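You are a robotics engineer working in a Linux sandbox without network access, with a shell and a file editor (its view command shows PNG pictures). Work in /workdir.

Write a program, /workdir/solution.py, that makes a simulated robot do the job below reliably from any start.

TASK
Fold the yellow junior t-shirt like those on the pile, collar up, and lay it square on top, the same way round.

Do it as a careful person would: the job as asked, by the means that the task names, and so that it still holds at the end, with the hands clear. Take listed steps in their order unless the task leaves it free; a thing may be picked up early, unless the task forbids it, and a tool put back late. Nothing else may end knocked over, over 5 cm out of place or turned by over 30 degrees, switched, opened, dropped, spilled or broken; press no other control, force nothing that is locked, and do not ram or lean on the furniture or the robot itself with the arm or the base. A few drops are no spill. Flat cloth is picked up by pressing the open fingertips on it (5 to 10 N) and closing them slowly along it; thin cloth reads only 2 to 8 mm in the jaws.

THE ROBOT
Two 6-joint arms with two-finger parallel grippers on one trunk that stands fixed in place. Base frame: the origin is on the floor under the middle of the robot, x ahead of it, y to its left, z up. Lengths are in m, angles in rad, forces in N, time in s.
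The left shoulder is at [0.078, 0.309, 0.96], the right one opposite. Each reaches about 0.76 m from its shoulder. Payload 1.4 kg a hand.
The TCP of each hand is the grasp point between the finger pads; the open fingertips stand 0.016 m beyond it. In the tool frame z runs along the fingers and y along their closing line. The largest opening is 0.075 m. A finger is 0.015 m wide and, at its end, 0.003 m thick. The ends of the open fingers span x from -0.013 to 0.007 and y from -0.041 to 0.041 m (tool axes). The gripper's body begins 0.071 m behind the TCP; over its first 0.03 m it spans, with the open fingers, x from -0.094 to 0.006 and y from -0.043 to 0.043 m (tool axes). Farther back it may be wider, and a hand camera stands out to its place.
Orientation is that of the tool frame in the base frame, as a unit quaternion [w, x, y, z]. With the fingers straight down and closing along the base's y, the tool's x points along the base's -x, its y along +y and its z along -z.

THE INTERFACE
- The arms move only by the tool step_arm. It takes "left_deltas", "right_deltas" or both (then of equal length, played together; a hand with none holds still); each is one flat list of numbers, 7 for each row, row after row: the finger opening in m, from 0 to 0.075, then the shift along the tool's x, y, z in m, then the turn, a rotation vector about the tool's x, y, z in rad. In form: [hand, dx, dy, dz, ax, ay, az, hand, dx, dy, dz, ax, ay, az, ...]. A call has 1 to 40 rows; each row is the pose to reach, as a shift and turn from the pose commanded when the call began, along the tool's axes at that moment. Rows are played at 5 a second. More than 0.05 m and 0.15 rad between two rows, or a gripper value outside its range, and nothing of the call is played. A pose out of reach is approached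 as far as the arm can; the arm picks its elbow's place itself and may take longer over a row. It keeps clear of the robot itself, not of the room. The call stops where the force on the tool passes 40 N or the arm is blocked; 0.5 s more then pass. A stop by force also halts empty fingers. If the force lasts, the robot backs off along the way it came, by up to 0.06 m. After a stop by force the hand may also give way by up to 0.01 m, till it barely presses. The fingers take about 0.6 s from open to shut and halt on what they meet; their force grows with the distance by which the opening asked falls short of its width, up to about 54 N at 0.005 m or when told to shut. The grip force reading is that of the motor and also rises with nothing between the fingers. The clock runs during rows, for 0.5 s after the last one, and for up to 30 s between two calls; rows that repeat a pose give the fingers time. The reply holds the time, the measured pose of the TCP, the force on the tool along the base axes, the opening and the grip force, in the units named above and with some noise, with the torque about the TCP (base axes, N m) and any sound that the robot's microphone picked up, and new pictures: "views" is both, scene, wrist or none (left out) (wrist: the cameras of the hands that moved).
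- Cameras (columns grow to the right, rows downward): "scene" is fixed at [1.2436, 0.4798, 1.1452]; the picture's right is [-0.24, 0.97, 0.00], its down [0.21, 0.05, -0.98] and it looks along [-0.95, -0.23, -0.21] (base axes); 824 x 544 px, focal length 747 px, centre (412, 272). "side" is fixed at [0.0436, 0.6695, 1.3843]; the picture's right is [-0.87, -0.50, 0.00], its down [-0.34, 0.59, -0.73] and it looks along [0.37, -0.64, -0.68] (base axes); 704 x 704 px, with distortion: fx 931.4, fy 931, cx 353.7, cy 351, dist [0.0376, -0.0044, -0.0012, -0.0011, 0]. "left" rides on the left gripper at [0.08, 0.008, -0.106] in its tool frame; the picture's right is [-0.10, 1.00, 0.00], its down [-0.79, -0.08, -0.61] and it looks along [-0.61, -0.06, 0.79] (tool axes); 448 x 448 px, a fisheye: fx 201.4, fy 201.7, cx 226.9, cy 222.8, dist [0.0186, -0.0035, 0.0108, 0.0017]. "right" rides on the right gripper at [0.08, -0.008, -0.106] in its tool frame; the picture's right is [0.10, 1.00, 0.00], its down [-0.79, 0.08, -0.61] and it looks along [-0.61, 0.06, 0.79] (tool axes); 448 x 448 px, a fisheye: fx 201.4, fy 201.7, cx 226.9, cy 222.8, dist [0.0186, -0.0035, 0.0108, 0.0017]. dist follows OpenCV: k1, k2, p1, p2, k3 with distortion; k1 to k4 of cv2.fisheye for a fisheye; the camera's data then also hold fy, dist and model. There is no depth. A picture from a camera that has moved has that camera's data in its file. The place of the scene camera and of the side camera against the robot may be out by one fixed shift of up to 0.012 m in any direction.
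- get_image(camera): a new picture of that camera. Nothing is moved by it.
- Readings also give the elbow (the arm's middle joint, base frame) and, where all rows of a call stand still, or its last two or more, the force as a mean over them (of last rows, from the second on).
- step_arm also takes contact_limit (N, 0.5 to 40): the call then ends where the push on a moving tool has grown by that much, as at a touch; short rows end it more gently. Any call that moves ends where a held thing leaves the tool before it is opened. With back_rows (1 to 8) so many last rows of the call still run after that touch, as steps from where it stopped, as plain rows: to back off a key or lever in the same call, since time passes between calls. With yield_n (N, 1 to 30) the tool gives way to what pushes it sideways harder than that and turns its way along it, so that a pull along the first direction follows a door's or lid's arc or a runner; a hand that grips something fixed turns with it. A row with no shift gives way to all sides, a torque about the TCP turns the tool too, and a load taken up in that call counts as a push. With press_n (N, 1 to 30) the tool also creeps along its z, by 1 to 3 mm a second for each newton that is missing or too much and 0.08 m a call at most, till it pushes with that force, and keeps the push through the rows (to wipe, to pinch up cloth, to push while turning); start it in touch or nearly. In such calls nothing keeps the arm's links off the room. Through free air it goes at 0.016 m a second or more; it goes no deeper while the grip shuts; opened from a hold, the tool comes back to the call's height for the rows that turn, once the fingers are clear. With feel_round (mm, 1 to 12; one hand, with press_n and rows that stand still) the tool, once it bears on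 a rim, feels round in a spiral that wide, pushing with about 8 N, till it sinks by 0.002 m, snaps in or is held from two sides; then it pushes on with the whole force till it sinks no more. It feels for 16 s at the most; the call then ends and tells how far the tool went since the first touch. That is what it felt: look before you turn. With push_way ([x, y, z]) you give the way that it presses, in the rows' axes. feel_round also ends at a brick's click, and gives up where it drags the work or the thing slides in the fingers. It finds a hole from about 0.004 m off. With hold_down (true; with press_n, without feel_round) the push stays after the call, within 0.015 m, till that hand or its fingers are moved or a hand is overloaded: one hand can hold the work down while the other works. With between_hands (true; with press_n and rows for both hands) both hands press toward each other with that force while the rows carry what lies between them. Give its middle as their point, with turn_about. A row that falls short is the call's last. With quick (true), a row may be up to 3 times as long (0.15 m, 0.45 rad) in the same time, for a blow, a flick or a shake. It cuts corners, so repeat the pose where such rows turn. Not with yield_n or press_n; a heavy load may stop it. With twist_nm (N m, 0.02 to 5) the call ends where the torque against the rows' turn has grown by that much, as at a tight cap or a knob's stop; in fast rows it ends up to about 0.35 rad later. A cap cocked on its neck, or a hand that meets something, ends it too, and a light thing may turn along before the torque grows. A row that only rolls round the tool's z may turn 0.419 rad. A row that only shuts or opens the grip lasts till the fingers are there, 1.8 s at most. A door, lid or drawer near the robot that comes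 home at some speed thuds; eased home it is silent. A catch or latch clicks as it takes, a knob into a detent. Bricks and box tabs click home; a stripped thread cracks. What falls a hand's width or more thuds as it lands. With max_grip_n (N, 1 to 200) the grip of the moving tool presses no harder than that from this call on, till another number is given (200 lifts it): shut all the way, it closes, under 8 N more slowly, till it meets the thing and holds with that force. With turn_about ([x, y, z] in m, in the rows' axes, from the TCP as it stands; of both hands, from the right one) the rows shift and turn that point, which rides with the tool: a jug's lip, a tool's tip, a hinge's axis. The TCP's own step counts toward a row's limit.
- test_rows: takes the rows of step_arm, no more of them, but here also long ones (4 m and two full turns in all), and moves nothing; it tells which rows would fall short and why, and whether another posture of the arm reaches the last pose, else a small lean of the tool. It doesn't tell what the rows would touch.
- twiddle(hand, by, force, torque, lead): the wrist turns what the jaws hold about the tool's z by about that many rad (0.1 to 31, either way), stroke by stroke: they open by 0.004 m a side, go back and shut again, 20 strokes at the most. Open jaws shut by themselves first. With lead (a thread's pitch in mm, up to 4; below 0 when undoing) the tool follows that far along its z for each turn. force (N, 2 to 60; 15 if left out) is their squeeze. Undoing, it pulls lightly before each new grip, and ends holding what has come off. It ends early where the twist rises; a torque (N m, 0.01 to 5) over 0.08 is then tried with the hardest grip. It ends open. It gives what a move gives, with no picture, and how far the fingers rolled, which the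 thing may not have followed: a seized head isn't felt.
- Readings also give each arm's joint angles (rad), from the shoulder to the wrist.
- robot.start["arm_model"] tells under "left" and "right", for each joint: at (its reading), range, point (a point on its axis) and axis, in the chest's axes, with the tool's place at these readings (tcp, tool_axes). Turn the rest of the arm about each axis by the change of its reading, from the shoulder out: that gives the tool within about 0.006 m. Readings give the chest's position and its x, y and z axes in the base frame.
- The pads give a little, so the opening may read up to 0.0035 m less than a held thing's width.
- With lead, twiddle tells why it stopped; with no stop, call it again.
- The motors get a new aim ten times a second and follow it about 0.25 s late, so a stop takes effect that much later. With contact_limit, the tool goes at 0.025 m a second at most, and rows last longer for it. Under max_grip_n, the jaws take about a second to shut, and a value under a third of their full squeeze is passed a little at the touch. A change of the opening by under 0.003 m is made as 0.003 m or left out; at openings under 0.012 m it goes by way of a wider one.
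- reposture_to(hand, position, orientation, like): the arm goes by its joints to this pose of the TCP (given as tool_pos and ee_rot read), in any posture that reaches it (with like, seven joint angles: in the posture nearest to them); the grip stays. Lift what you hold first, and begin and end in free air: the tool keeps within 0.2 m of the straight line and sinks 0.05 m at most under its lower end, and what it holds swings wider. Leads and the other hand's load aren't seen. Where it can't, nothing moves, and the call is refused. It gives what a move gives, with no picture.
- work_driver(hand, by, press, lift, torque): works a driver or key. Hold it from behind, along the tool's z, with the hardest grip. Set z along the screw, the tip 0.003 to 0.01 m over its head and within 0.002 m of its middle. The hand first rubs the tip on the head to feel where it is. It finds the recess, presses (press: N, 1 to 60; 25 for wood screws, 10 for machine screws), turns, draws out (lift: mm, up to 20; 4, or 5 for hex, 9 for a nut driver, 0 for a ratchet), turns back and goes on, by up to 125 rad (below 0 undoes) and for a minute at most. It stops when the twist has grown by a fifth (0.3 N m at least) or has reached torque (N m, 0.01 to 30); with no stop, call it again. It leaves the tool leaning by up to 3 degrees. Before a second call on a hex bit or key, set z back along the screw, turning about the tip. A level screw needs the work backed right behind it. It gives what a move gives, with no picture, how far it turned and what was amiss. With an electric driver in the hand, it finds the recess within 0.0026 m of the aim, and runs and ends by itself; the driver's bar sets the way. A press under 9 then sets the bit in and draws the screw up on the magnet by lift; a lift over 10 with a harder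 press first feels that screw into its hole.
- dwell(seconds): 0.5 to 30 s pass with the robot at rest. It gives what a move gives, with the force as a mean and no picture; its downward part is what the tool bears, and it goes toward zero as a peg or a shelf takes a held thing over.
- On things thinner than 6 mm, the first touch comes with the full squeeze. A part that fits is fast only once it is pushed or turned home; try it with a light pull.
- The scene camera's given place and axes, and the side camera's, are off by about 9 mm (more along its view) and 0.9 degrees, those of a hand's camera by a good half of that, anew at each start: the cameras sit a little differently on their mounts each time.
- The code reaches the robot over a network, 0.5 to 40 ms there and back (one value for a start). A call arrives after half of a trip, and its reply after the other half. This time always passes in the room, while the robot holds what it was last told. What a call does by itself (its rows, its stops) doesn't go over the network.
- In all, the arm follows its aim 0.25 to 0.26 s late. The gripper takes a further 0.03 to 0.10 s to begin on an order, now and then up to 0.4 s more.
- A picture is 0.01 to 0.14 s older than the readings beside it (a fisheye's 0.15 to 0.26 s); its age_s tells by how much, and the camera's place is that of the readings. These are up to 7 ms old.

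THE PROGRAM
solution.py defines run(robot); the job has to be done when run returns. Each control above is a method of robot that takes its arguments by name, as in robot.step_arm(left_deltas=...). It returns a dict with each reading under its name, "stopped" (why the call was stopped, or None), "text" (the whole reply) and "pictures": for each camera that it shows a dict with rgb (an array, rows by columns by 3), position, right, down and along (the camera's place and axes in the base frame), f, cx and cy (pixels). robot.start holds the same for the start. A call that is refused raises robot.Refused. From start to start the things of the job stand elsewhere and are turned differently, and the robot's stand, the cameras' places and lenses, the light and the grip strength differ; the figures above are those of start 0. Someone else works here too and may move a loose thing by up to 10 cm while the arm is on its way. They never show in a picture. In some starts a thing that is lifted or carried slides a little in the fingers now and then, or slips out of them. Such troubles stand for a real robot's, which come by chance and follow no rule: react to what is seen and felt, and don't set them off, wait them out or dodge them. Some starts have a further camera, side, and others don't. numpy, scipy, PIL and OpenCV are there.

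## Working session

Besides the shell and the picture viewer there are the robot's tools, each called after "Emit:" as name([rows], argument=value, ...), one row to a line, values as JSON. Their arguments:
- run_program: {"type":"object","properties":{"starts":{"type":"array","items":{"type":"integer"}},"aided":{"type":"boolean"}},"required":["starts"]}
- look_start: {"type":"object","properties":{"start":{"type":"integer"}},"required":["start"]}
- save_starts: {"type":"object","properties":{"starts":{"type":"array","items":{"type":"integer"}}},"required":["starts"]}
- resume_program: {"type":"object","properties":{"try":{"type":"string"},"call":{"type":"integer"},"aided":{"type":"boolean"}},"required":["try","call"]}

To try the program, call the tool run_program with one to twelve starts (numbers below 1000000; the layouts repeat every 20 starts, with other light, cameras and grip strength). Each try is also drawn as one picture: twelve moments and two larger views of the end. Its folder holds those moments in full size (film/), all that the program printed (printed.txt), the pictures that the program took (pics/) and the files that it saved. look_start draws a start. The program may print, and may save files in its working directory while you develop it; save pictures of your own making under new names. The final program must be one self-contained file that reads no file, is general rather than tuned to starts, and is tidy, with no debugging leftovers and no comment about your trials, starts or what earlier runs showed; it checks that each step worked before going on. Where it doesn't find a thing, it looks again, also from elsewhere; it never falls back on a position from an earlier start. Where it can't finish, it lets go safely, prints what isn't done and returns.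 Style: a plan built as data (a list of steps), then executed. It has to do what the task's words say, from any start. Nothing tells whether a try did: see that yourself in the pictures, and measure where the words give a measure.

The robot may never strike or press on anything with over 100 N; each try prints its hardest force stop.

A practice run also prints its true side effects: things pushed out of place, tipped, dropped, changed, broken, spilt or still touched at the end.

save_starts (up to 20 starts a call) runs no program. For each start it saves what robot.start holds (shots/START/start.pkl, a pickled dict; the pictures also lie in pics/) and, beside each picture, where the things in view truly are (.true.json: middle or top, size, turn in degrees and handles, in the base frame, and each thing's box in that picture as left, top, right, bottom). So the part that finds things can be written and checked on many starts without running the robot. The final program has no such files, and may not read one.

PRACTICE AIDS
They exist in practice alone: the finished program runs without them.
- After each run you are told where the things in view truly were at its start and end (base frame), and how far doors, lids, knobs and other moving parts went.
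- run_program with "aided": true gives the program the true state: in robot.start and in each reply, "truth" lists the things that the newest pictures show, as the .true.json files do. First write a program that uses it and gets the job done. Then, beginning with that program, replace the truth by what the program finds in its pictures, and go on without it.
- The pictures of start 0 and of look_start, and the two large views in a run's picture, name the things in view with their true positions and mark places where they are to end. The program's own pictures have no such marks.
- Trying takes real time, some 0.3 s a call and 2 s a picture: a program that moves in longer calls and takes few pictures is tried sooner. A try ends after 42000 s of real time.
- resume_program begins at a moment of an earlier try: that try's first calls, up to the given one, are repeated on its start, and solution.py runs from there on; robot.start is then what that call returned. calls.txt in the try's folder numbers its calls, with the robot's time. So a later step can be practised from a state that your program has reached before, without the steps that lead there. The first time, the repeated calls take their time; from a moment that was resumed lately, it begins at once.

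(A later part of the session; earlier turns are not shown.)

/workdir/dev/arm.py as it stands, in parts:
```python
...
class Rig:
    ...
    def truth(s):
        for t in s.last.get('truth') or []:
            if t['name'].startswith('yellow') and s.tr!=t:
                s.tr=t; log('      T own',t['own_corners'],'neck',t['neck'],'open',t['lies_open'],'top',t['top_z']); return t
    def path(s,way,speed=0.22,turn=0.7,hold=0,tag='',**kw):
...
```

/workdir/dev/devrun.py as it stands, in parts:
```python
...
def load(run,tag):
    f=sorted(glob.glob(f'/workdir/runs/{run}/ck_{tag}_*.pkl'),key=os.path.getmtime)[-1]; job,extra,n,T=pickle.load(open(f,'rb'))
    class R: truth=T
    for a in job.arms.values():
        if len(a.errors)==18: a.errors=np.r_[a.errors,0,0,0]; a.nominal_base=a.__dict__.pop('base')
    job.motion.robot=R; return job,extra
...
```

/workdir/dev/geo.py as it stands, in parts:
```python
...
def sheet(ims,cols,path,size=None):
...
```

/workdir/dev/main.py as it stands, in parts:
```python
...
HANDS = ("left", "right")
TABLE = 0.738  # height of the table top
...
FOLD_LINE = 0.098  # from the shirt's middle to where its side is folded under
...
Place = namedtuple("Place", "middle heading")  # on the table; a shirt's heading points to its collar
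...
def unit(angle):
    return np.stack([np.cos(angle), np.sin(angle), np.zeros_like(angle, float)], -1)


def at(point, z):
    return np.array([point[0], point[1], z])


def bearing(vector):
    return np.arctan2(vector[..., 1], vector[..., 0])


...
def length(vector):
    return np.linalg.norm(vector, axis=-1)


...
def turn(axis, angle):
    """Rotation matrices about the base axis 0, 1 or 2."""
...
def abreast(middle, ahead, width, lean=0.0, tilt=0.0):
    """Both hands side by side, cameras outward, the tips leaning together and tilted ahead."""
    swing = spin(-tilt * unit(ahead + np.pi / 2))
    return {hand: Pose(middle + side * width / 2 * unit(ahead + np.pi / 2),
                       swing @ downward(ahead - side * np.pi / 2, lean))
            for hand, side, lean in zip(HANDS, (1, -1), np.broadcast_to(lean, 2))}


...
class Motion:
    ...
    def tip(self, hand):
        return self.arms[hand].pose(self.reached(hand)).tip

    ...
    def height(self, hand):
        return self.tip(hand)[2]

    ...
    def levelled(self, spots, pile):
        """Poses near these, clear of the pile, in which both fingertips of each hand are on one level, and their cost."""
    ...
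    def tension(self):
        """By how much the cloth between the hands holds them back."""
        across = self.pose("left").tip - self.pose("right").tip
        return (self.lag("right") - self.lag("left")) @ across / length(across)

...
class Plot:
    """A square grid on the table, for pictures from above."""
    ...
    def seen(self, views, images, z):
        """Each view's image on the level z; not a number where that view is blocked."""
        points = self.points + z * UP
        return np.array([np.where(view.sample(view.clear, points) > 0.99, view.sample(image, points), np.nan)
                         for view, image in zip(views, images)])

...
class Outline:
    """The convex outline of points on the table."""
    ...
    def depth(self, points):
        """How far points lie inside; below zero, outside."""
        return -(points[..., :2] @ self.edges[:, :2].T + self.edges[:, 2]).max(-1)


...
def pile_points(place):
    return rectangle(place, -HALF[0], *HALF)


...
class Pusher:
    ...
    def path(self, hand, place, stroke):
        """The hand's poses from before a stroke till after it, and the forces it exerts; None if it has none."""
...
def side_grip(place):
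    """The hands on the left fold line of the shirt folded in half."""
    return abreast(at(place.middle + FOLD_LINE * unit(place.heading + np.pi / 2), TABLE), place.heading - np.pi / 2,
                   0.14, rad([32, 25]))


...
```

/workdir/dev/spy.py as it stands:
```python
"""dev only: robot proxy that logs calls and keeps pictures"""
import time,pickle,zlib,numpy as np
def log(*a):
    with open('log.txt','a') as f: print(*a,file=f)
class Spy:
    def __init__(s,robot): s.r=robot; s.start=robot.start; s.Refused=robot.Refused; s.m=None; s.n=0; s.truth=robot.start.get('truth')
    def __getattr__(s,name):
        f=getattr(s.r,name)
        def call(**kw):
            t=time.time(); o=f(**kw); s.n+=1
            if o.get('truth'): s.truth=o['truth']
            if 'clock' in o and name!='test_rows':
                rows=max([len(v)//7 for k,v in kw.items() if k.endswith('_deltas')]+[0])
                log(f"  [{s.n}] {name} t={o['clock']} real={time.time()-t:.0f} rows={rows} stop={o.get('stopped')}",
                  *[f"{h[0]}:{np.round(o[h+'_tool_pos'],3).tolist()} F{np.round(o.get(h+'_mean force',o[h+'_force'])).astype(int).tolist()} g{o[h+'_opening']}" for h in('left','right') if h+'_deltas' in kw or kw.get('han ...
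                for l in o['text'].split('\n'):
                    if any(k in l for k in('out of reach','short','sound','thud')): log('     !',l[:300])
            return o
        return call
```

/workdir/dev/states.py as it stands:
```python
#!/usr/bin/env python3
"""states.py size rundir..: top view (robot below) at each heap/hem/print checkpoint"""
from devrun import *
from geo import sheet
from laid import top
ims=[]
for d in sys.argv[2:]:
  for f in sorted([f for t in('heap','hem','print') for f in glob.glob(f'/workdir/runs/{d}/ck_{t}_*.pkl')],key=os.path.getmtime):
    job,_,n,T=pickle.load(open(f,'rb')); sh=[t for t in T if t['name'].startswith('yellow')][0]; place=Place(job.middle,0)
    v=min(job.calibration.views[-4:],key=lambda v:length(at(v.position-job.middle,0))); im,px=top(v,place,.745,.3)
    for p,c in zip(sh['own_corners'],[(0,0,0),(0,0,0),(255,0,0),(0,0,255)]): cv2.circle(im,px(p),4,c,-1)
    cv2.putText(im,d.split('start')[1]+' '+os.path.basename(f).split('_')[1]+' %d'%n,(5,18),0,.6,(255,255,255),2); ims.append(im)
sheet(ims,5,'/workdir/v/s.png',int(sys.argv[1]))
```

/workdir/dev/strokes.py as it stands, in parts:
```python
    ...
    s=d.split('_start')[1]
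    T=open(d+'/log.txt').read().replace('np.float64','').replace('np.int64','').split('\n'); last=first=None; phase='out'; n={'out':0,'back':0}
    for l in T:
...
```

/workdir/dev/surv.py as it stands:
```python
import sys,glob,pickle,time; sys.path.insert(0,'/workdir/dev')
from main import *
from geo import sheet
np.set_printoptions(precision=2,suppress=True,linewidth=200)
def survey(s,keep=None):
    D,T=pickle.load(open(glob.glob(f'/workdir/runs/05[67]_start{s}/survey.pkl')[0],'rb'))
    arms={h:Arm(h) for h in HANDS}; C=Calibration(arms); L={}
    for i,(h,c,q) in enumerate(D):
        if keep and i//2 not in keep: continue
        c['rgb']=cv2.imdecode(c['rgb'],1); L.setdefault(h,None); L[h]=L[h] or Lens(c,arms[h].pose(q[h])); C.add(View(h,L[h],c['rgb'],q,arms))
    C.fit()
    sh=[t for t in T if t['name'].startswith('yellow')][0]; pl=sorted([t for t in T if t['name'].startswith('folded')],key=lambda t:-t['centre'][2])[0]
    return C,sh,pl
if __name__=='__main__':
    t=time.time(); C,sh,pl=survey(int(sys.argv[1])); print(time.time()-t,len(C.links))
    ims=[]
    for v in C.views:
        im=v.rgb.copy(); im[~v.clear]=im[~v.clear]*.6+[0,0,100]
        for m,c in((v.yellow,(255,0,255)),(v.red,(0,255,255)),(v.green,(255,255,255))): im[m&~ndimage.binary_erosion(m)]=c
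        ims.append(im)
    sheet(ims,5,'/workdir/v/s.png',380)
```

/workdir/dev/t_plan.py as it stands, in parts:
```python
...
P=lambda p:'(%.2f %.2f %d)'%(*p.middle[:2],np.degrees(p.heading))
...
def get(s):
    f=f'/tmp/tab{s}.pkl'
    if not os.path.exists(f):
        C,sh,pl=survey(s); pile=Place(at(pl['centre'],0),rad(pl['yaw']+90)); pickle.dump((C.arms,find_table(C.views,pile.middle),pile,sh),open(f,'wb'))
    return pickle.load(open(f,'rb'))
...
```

View /workdir/v/s.png

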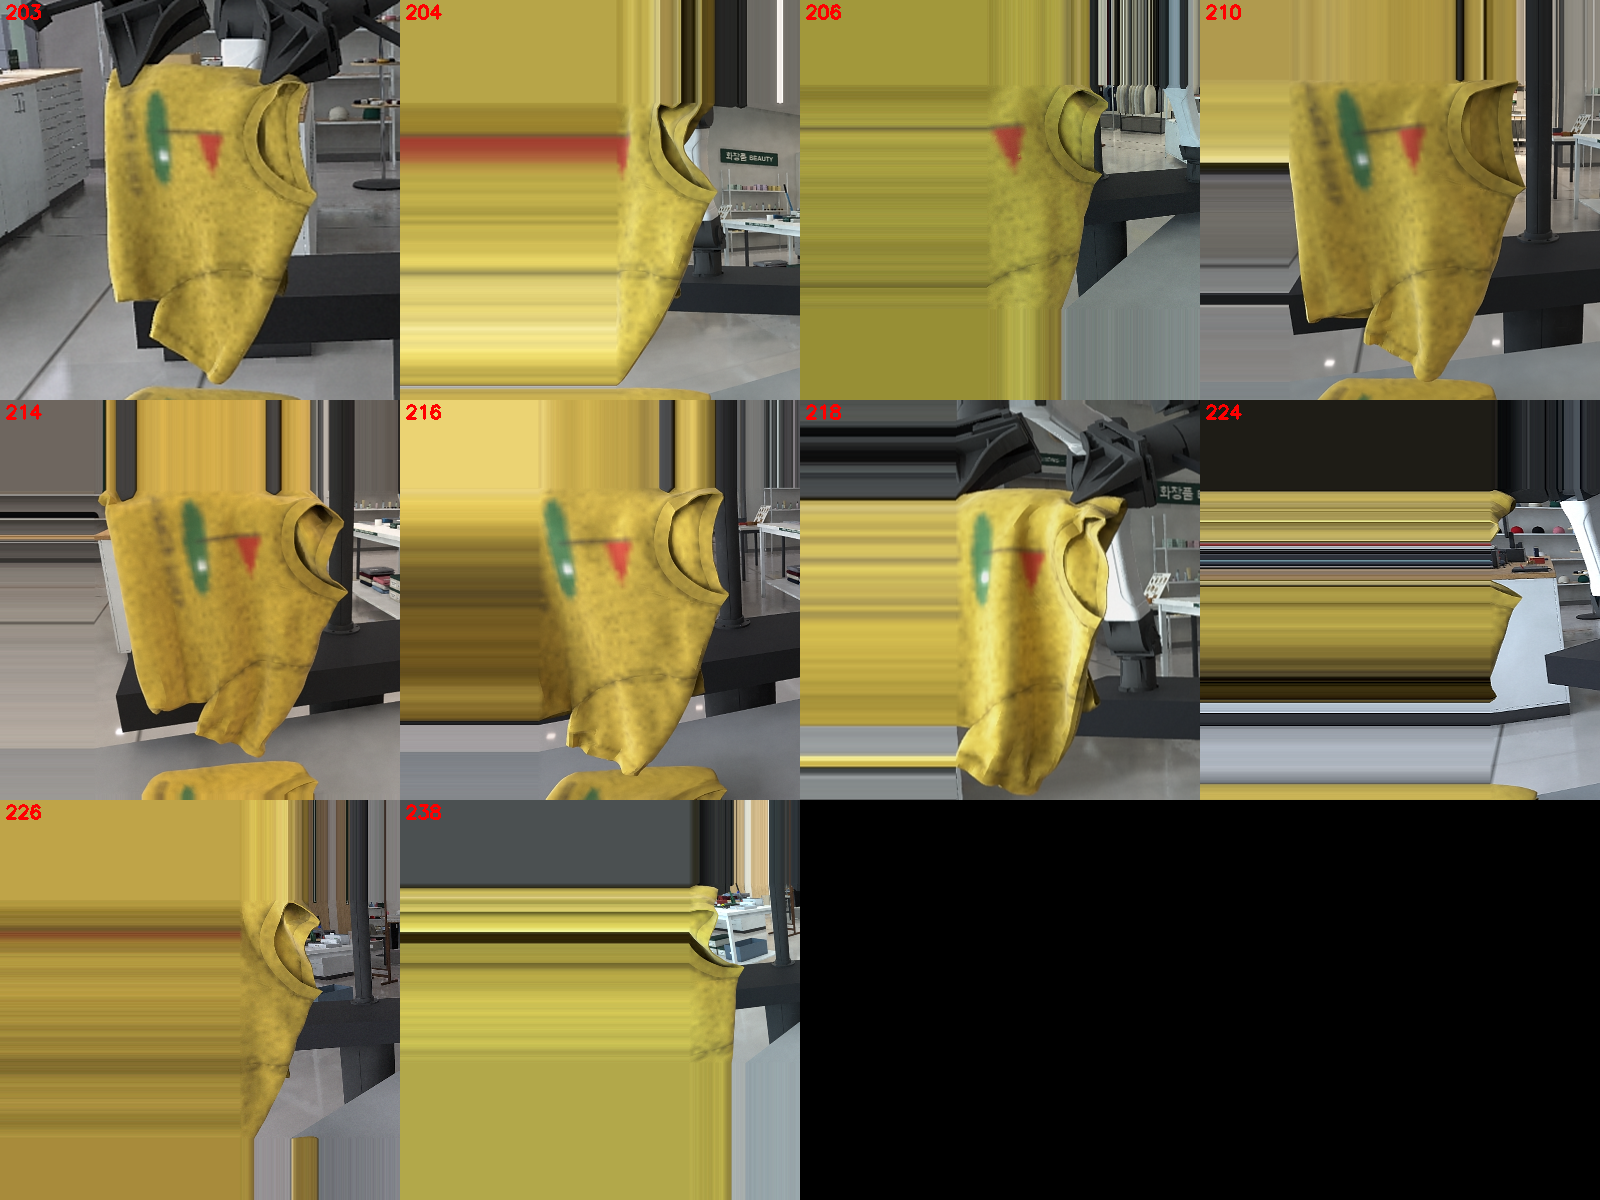

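```bash
cd /workdir/dev; cat > t_grip.py <<'E'
from devrun import *
import re
for d in sorted(sum([glob.glob(f'/workdir/runs/{int(r):03d}_start*') for r in sys.argv[1:]],[])):
    run=os.path.basename(d)
    if not glob.glob(d+'/ck_laid*'): continue
    job,_=load(run,'print'); m=job.motion; t=open(d+'/log.txt').read()
    a=re.findall(r'half Place\(middle=array\(\[(.*?)\]\), heading=np.float64\((.*?)\)\)',t)[-1]; seen=Place(np.array(eval('['+a[0]+']')),float(a[1])); edge=float(re.findall(r'edge (\S+)',t)[-1])
    held=Place(seen.middle+(edge+.091)*unit(seen.heading),seen.heading); want=side_grip(held)
    if run<'096': want=abreast(at(held.middle+FOLD_LINE*unit(held.heading+np.pi/2),TABLE),held.heading-np.pi/2,.14,rad(25))
    spots,c=m.levelled(want,Outline(pile_points(job.pile))); Rm=turn(2,seen.heading-np.pi/2); s=run+' c %.2f'%c
    for h in HANDS:
        fr=spots[h].frame; z=fr[:,2]@Rm; y=fr[:,1]@Rm
        s+='  %s tilt %3.0f lean %3.0f twist %3.0f'%(h[0],np.degrees(np.arctan2(z[0],-z[2])),np.degrees(np.arcsin(z[1])),np.degrees(np.arctan(y[1]/y[0])))
    f=sorted(glob.glob(d+'/ck_hang*.pkl'),key=os.path.getmtime)[-1]; j,_,n,T=pickle.load(open(f,'rb')); m=j.motion
    print(s,' hang dist %.3f tension %.4f dz %.3f'%(length(m.tip('left')-m.tip('right')),m.tension(),m.height('left')-m.height('right')),re.findall(r'took (.*)',t)[-1])
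E
python3 t_grip.py 95 96
```

```text
095_start103 c 0.01  l tilt   0 lean -25 twist  -0  r tilt   1 lean  29 twist  -0  hang dist 0.145 tension 0.0121 dz 0.001 [0.0061, 0.0065]
095_start104 c 0.03  l tilt   6 lean -20 twist  20  r tilt   0 lean  25 twist   0  hang dist 0.142 tension 0.0151 dz -0.004 [0.0058, 0.0065]
095_start106 c 0.05  l tilt   9 lean -17 twist  27  r tilt  -1 lean  29 twist   0  hang dist 0.135 tension 0.0216 dz -0.002 [0.007, 0.0067]
095_start107 c 0.03  l tilt   0 lean -25 twist   2  r tilt   1 lean  33 twist  -0  hang dist 0.140 tension 0.0173 dz 0.002 [0.0063, 0.0063]
095_start110 c 0.04  l tilt   1 lean -33 twist   0  r tilt   1 lean  29 twist  -0  hang dist 0.141 tension 0.0164 dz 0.003 [0.0067, 0.0067]
095_start113 c 0.01  l tilt   0 lean -25 twist   0  r tilt   1 lean  29 twist  -0  hang dist 0.145 tension 0.0123 dz 0.003 [0.006, 0.0064]
095_start114 c 0.01  l tilt   0 lean -25 twist   0  r tilt   1 lean  29 twist  -0  hang dist 0.135 tension 0.0218 dz -0.000 [0.0059, 0.0063]
095_start118 c 0.06  l tilt   9 lean -18 twist  25  r tilt  -1 lean  29 twist   0  hang dist 0.137 tension 0.0207 dz -0.005 [0.0065, 0.0061]
095_start119 c 0.00  l tilt   0 lean -25 twist   0  r tilt   0 lean  25 twist  -0  hang dist 0.146 tension 0.0114 dz -0.007 [0.0058, 0.006]
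095_start124 c 0.02  l tilt   6 lean -20 twist  19  r tilt  -0 lean  25 twist  -0  hang dist 0.141 tension 0.0160 dz -0.002 [0.0063, 0.0064]
095_start126 c 0.06  l tilt   6 lean -20 twist  25  r tilt  -1 lean  29 twist   0  hang dist 0.138 tension 0.0191 dz -0.007 [0.006, 0.0058]
096_start203 c 0.00  l tilt   0 lean -32 twist   0  r tilt  -0 lean  25 twist   0  hang dist 0.143 tension 0.0137 dz 0.001 [0.007, 0.0062]
096_start204 c 0.03  l tilt   7 lean -28 twist  16  r tilt   0 lean  25 twist  -0  hang dist 0.139 tension 0.0178 dz -0.004 [0.0062, 0.006]
096_start206 c 0.23  l tilt  11 lean -27 twist  19  r tilt  -9 lean  23 twist  20  hang dist 0.141 tension 0.0161 dz 0.002 [0.0059, 0.0059]
096_start210 c 0.01  l tilt   0 lean -32 twist   2  r tilt   0 lean  29 twist  -0  hang dist 0.144 tension 0.0128 dz 0.003 [0.007, 0.0064]
096_start214 c 0.00  l tilt   0 lean -32 twist   0  r tilt  -0 lean  25 twist  -0  hang dist 0.141 tension 0.0163 dz 0.007 [0.0061, 0.0061]
096_start216 c 0.00  l tilt   0 lean -32 twist   2  r tilt   0 lean  25 twist   0  hang dist 0.137 tension 0.0202 dz -0.003 [0.0062, 0.0065]
096_start218 c 0.05  l tilt  11 lean -27 twist  19  r tilt  -0 lean  29 twist   0  hang dist 0.137 tension 0.0205 dz 0.000 [0.0063, 0.0071]
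096_start224 c 0.02  l tilt   7 lean -29 twist  14  r tilt  -0 lean  25 twist   0  hang dist 0.140 tension 0.0171 dz -0.002 [0.0065, 0.0073]
096_start226 c 0.10  l tilt  14 lean -35 twist  21  r tilt   1 lean  17 twist   0  hang dist 0.135 tension 0.0219 dz -0.001 [0.0062, 0.0073]
096_start238 c 0.05  l tilt  10 lean -26 twist  21  r tilt   0 lean  25 twist  -0  hang dist 0.138 tension 0.0188 dz -0.006 [0.0067, 0.0076]
```

```bash
cd /workdir/dev; rm -f ../v/s.png; python3 states.py 380 096_start203; grep -nE "^>>|take cost|took|width" ../runs/096_start203/log.txt | cut -c1-100 | head -40; grep -E "stroke |^>>|  pile " ../runs/096_start214/log.txt | sed 's/np.float64//g; s/np.int64//g; s/Place(middle=array//; s/heading=//' | sed -E 's/([0-9]\.[0-9]{3})[0-9]+/\1/g' | cut -c1-150; grep -B8 SETBACK ../runs/096_start210/log.txt | cut -c1-200
```

```text
1:>> survey
11:>> open_out
16:   take cost 1.91
21:   took [0.0036, 0.0039]
23:   width 0.196 tension 0.002
25:   width 0.246 tension 0.007
27:   width 0.296 tension 0.004
29:   width 0.346 tension 0.005
31:   width 0.396 tension 0.005
33:   width 0.446 tension 0.021
39:>> spread
44:   take cost 0.00
50:   took [0.0039, 0.0028]
52:   width 0.218 tension 0.002
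54:   width 0.248 tension 0.013
60:>> fetch_pile
158:>> fold_in_half
163:>> SETBACK Crumpled('the print does not show')
165:>> open_out
170:   take cost 2.15
175:   took [0.0039, 0.0028]
177:   width 0.412 tension 0.007
179:   width 0.462 tension 0.016
181:   width 0.512 tension 0.039
187:>> spread
192:   take cost 0.21
198:   took [0.0031, 0.0022]
200:   width 0.254 tension 0.004
202:   width 0.284 tension 0.014
208:>> fetch_pile
211:>> fold_in_half
216:>> SETBACK Crumpled('the print does not show')
218:>> open_out
223:   take cost 0.24
229:   took [0.0031, 0.0034]
231:   width 0.429 tension 0.006
233:   width 0.479 tension 0.007
235:   width 0.529 tension 0.018
241:>> spread
246:   take cost 0.04
>> survey
>> open_out
>> spread
>> fetch_pile
   stroke right Stroke(face=(3), side=(0.007), distance=(0.095)) ([ 0.304, -0.519,  0.   ]), (0.098))
  pile (0.301 -0.518 -2) true (0.301 -0.516 -1)
   stroke right Stroke(face=(1), side=(0.014), distance=(0.073)) ([ 0.309, -0.447,  0.   ]), (-0.196))
  pile (0.309 -0.451 -15) true (0.309 -0.448 -15) (0.313 -0.455 -15)
   stroke right Stroke(face=(1), side=(0.0), distance=(0.095)) ([ 0.333, -0.359,  0.   ]), (-0.254))
  pile (0.329 -0.359 -17) true (0.330 -0.357 -16) (0.328 -0.360 -15) (0.333 -0.362 -16)
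   stroke right Stroke(face=(1), side=(0.0), distance=(0.084)) ([ 0.353, -0.279,  0.   ]), (-0.291))
  pile (0.350 -0.280 -17) true (0.350 -0.278 -17) (0.349 -0.281 -15) (0.354 -0.283 -16)
   stroke right Stroke(face=(1), side=(-0.064), distance=(0.039)) ([ 0.354, -0.237,  0.   ]), (0.128))
  pile (0.358 -0.240 8) true (0.359 -0.240 9) (0.360 -0.234 10) (0.366 -0.233 10)
   stroke left Stroke(face=(3), side=(-0.021), distance=(0.095)) ([ 0.386, -0.327,  0.   ]), (0.478))
  pile (0.393 -0.317 33) true (0.394 -0.318 33) (0.392 -0.322 34) (0.397 -0.320 35)
   stroke left Stroke(face=(3), side=(-0.014), distance=(0.051)) ([ 0.422, -0.357,  0.   ]), (0.691))
  pile (0.426 -0.351 41) true (0.428 -0.352 41) (0.426 -0.356 42) (0.431 -0.354 43)
   stroke right Stroke(face=(1), side=(-0.064), distance=(0.051)) ([ 0.381, -0.321,  0.   ]), (1.245))
  pile (0.384 -0.323 69) true (0.388 -0.323 69) (0.388 -0.324 69) (0.392 -0.320 71)
   stroke right Stroke(face=(0), side=(-0.036), distance=(0.028)) ([ 0.391, -0.295,  0.   ]), (1.369))
  pile (0.390 -0.293 78) true (0.393 -0.293 78) (0.399 -0.294 79) (0.401 -0.292 80)
>> fold_in_half
>> fold_onto_pile
>> pat_down
>> return_pile
   stroke right Stroke(face=(2), side=(0.023), distance=(0.073)) ([ 0.367, -0.36 ,  0.   ]), (1.065))
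  pile (0.362 -0.353 60) true (0.365 -0.357 60) (0.361 -0.359 60) (0.362 -0.357 62)
   stroke right Stroke(face=(2), side=(0.054), distance=(0.095)) ([ 0.291, -0.412,  0.   ]), (0.201))
  pile (0.305 -0.396 20) true (0.302 -0.399 20) (0.304 -0.400 22) (0.305 -0.401 25)
   stroke right Stroke(face=(2), side=(0.041), distance=(0.018)) ([ 0.288, -0.402,  0.   ]), (0.220))
  pile (0.294 -0.401 14) true (0.292 -0.403 15) (0.294 -0.400 16) (0.295 -0.401 20)
>> done
     ! left hand out of reach, approached as far as the arm can: row 3 (row 3: the arm would meet the robot's body; short by 0.006 m and 0.035 rad)
  [60] reposture_to t=155.0 real=1 rows=0 stop=None l:[0.313, -0.307, 0.784] F[-1, 0, 0] g0.0038
  [61] step_arm t=156.1 real=1 rows=3 stop=None l:[0.312, -0.307, 0.784] F[2, -4, -1] g0.0038
     ! left hand out of reach, approached as far as the arm can: row 3 (row 3: the arm would meet the robot's body; short by 0.006 m and 0.035 rad)
  [62] reposture_to t=156.8 real=1 rows=0 stop=None l:[0.313, -0.307, 0.784] F[-1, 0, 1] g0.0038
  [63] step_arm t=157.9 real=1 rows=3 stop=None l:[0.312, -0.307, 0.784] F[2, -6, -1] g0.0038
     ! left hand out of reach, approached as far as the arm can: row 3 (row 3: the arm would meet the robot's body; short by 0.006 m and 0.017 rad)
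  [64] reposture_to t=158.7 real=1 rows=0 stop=None l:[0.313, -0.307, 0.784] F[1, 1, 1] g0.0038
>> SETBACK Setback('a move ended early (out of reach)')
```

View /workdir/v/s.png

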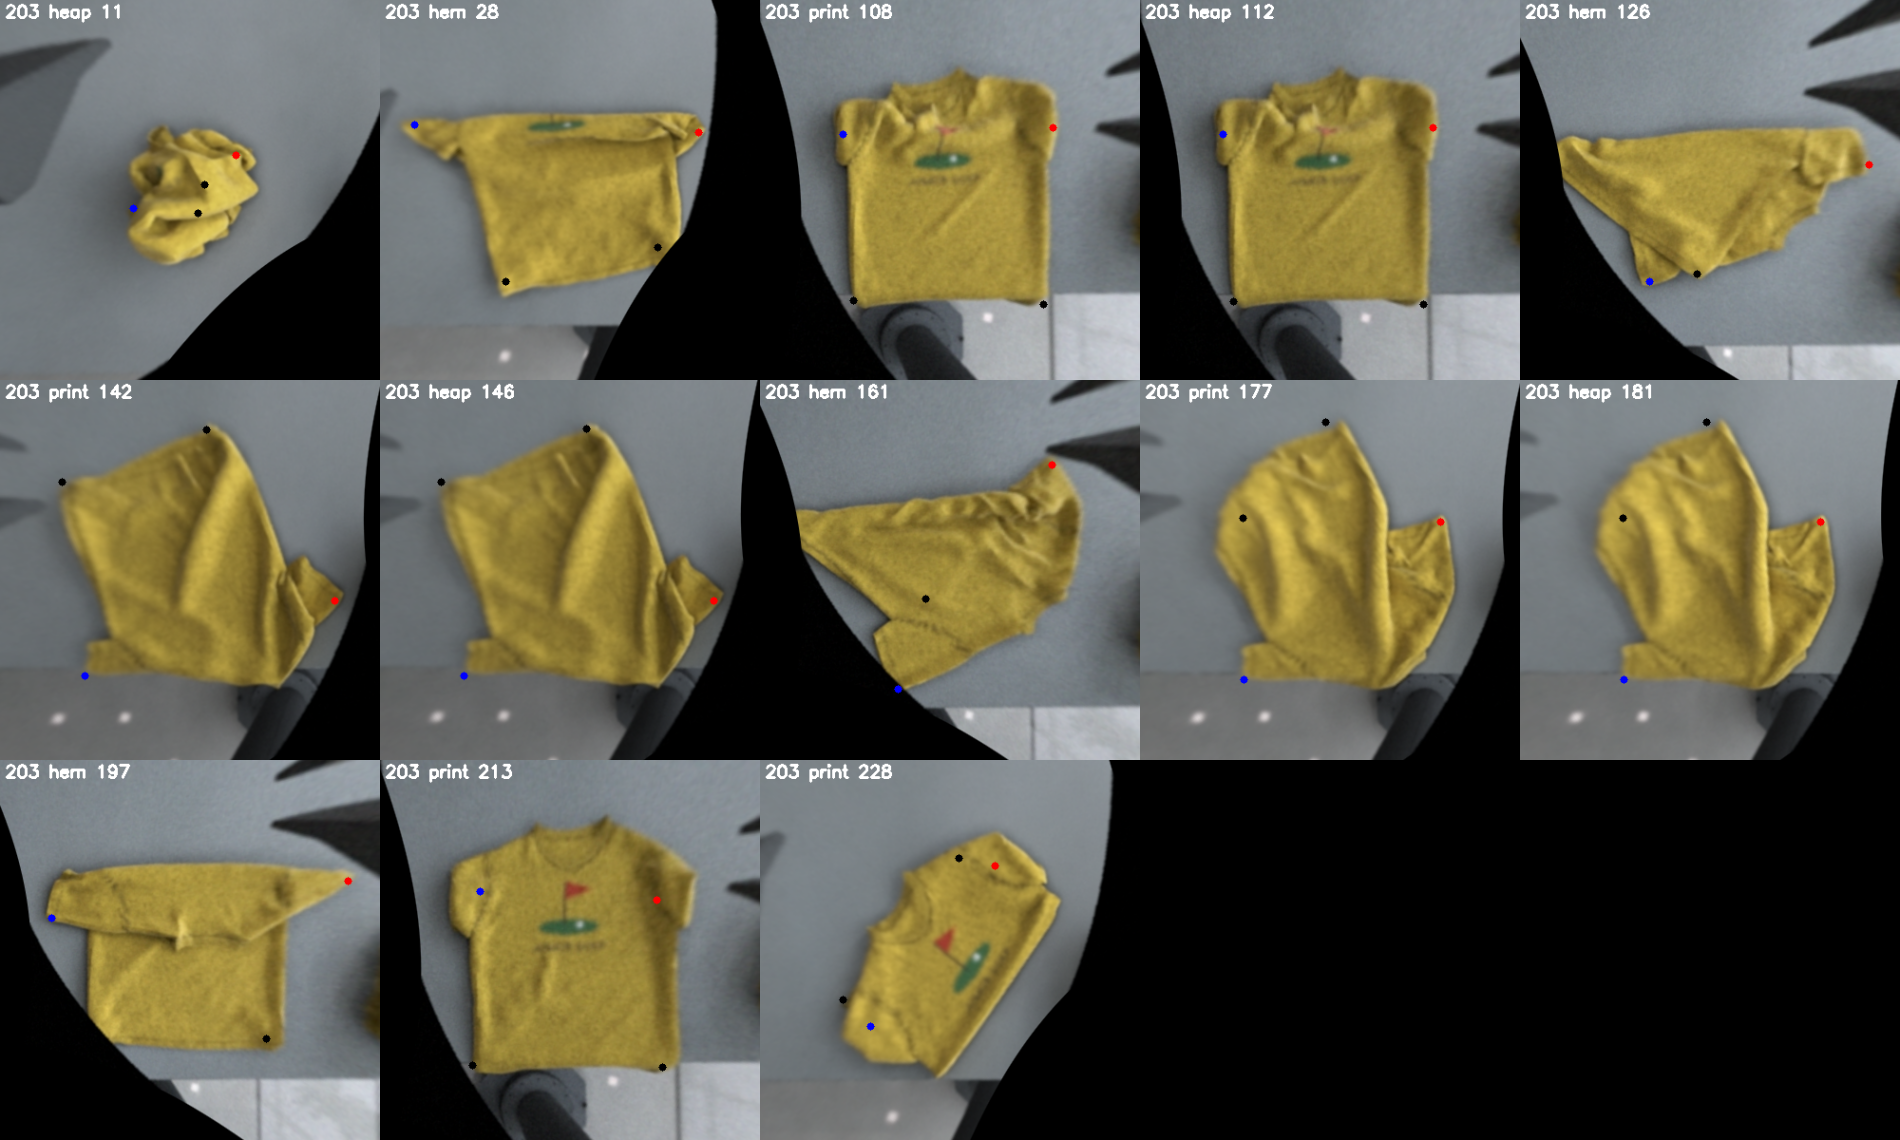

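```bash
cd /workdir/dev; cat > t_all.py <<'E'
from t_plan import *
from geo import sheet
ims=[]
for s in range(20):
    arms,T,pile,sh=get(s); c=np.array(sh['own_corners'])[2:]
    print(s,'pile',P(pile),'heap',sh['centre'][:2],'red',c[0,:2],'r=%.2f'%length(c[0,:2]-[.06,-.3]),'blue',c[1,:2],'r=%.2f'%length(c[1,:2]-[.06,.3]),'line %d'%np.degrees(bearing(c[1]-c[0])))
    pl=Plot([.45,0],.7,.004); im=np.where(T.depth(pl.points)>0,200,90).astype('u1')[::-1,::-1,None].repeat(3,2).copy()
    px=lambda p:(int((.7-p[1])/.004),int((1.15-p[0])/.004))
    cv2.fillPoly(im,[np.array([px(p) for p in pile_points(pile)[[0,2,8,6]]])],(230,190,0)); cv2.line(im,px(pile.middle),px(pile.middle+.11*unit(pile.heading)),(0,0,0),2)
    cv2.circle(im,px(sh['centre']),22,(230,190,0),-1); cv2.circle(im,px(c[0]),4,(255,0,0),-1); cv2.circle(im,px(c[1]),4,(0,0,255),-1)
    for y in(.3,-.3): cv2.circle(im,px((.06,y)),5,(0,0,0),-1); cv2.circle(im,px((.06,y)),175,(0,120,0),1)
    cv2.putText(im,str(s),(5,22),0,.8,(255,255,255),2); ims.append(im)
sheet(ims,5,'/workdir/v/s.png',350)
E
rm -f ../v/s.png; python3 t_all.py
```

```text
0 pile (0.54 0.17 55) heap [0.365, 0.343] red [0.46 0.34] r=0.75 blue [0.28 0.38] r=0.23 line 167
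1 pile (0.47 -0.47 7) heap [0.387, -0.19] red [ 0.4  -0.28] r=0.34 blue [ 0.41 -0.1 ] r=0.53 line 88
2 pile (0.44 -0.32 -24) heap [0.389, 0.029] red [ 0.44 -0.05] r=0.45 blue [0.38 0.12] r=0.36 line 109
3 pile (0.51 -0.53 -12) heap [0.59, -0.16] red [ 0.65 -0.23] r=0.59 blue [ 0.56 -0.07] r=0.62 line 117
4 pile (0.69 -0.09 50) heap [0.45, 0.074] red [0.53 0.03] r=0.58 blue [0.39 0.15] r=0.36 line 142
5 pile (0.47 -0.35 12) heap [0.426, -0.106] red [ 0.46 -0.19] r=0.42 blue [ 0.42 -0.01] r=0.48 line 102
6 pile (0.69 0.01 31) heap [0.441, 0.092] red [0.51 0.04] r=0.56 blue [0.4  0.18] r=0.36 line 129
7 pile (0.56 -0.33 -13) heap [0.558, 0.028] red [ 0.63 -0.03] r=0.63 blue [0.51 0.11] r=0.49 line 132
8 pile (0.55 -0.47 -25) heap [0.572, -0.162] red [ 0.6  -0.25] r=0.54 blue [ 0.58 -0.07] r=0.63 line 97
9 pile (0.39 -0.27 13) heap [0.399, -0.022] red [ 0.47 -0.08] r=0.47 blue [0.35 0.06] r=0.38 line 130
10 pile (0.43 -0.31 -2) heap [0.37, -0.038] red [ 0.41 -0.12] r=0.39 blue [0.37 0.06] r=0.39 line 100
11 pile (0.54 -0.44 31) heap [0.518, -0.159] red [ 0.57 -0.23] r=0.52 blue [ 0.49 -0.07] r=0.57 line 115
12 pile (0.48 -0.48 4) heap [0.428, -0.197] red [ 0.48 -0.27] r=0.42 blue [ 0.41 -0.1 ] r=0.53 line 114
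13 pile (0.50 -0.15 -14) heap [0.534, 0.145] red [0.55 0.06] r=0.61 blue [0.56 0.24] r=0.50 line 88
14 pile (0.29 -0.42 13) heap [0.286, -0.206] red [ 0.34 -0.28] r=0.28 blue [ 0.27 -0.11] r=0.46 line 114
15 pile (0.39 -0.39 32) heap [0.314, -0.119] red [ 0.37 -0.19] r=0.33 blue [ 0.29 -0.03] r=0.40 line 116
16 pile (0.48 -0.34 -4) heap [0.409, -0.032] red [ 0.47 -0.1 ] r=0.46 blue [0.38 0.06] r=0.40 line 120
17 pile (0.47 -0.22 14) heap [0.344, -0.024] red [ 0.38 -0.11] r=0.37 blue [0.35 0.07] r=0.37 line 98
18 pile (0.64 -0.13 71) heap [0.371, 0.094] red [0.45 0.05] r=0.53 blue [0.31 0.17] r=0.28 line 140
19 pile (0.45 -0.47 -28) heap [0.517, -0.099] red [ 0.53 -0.19] r=0.48 blue [ 0.54 -0.01] r=0.57 line 86
```

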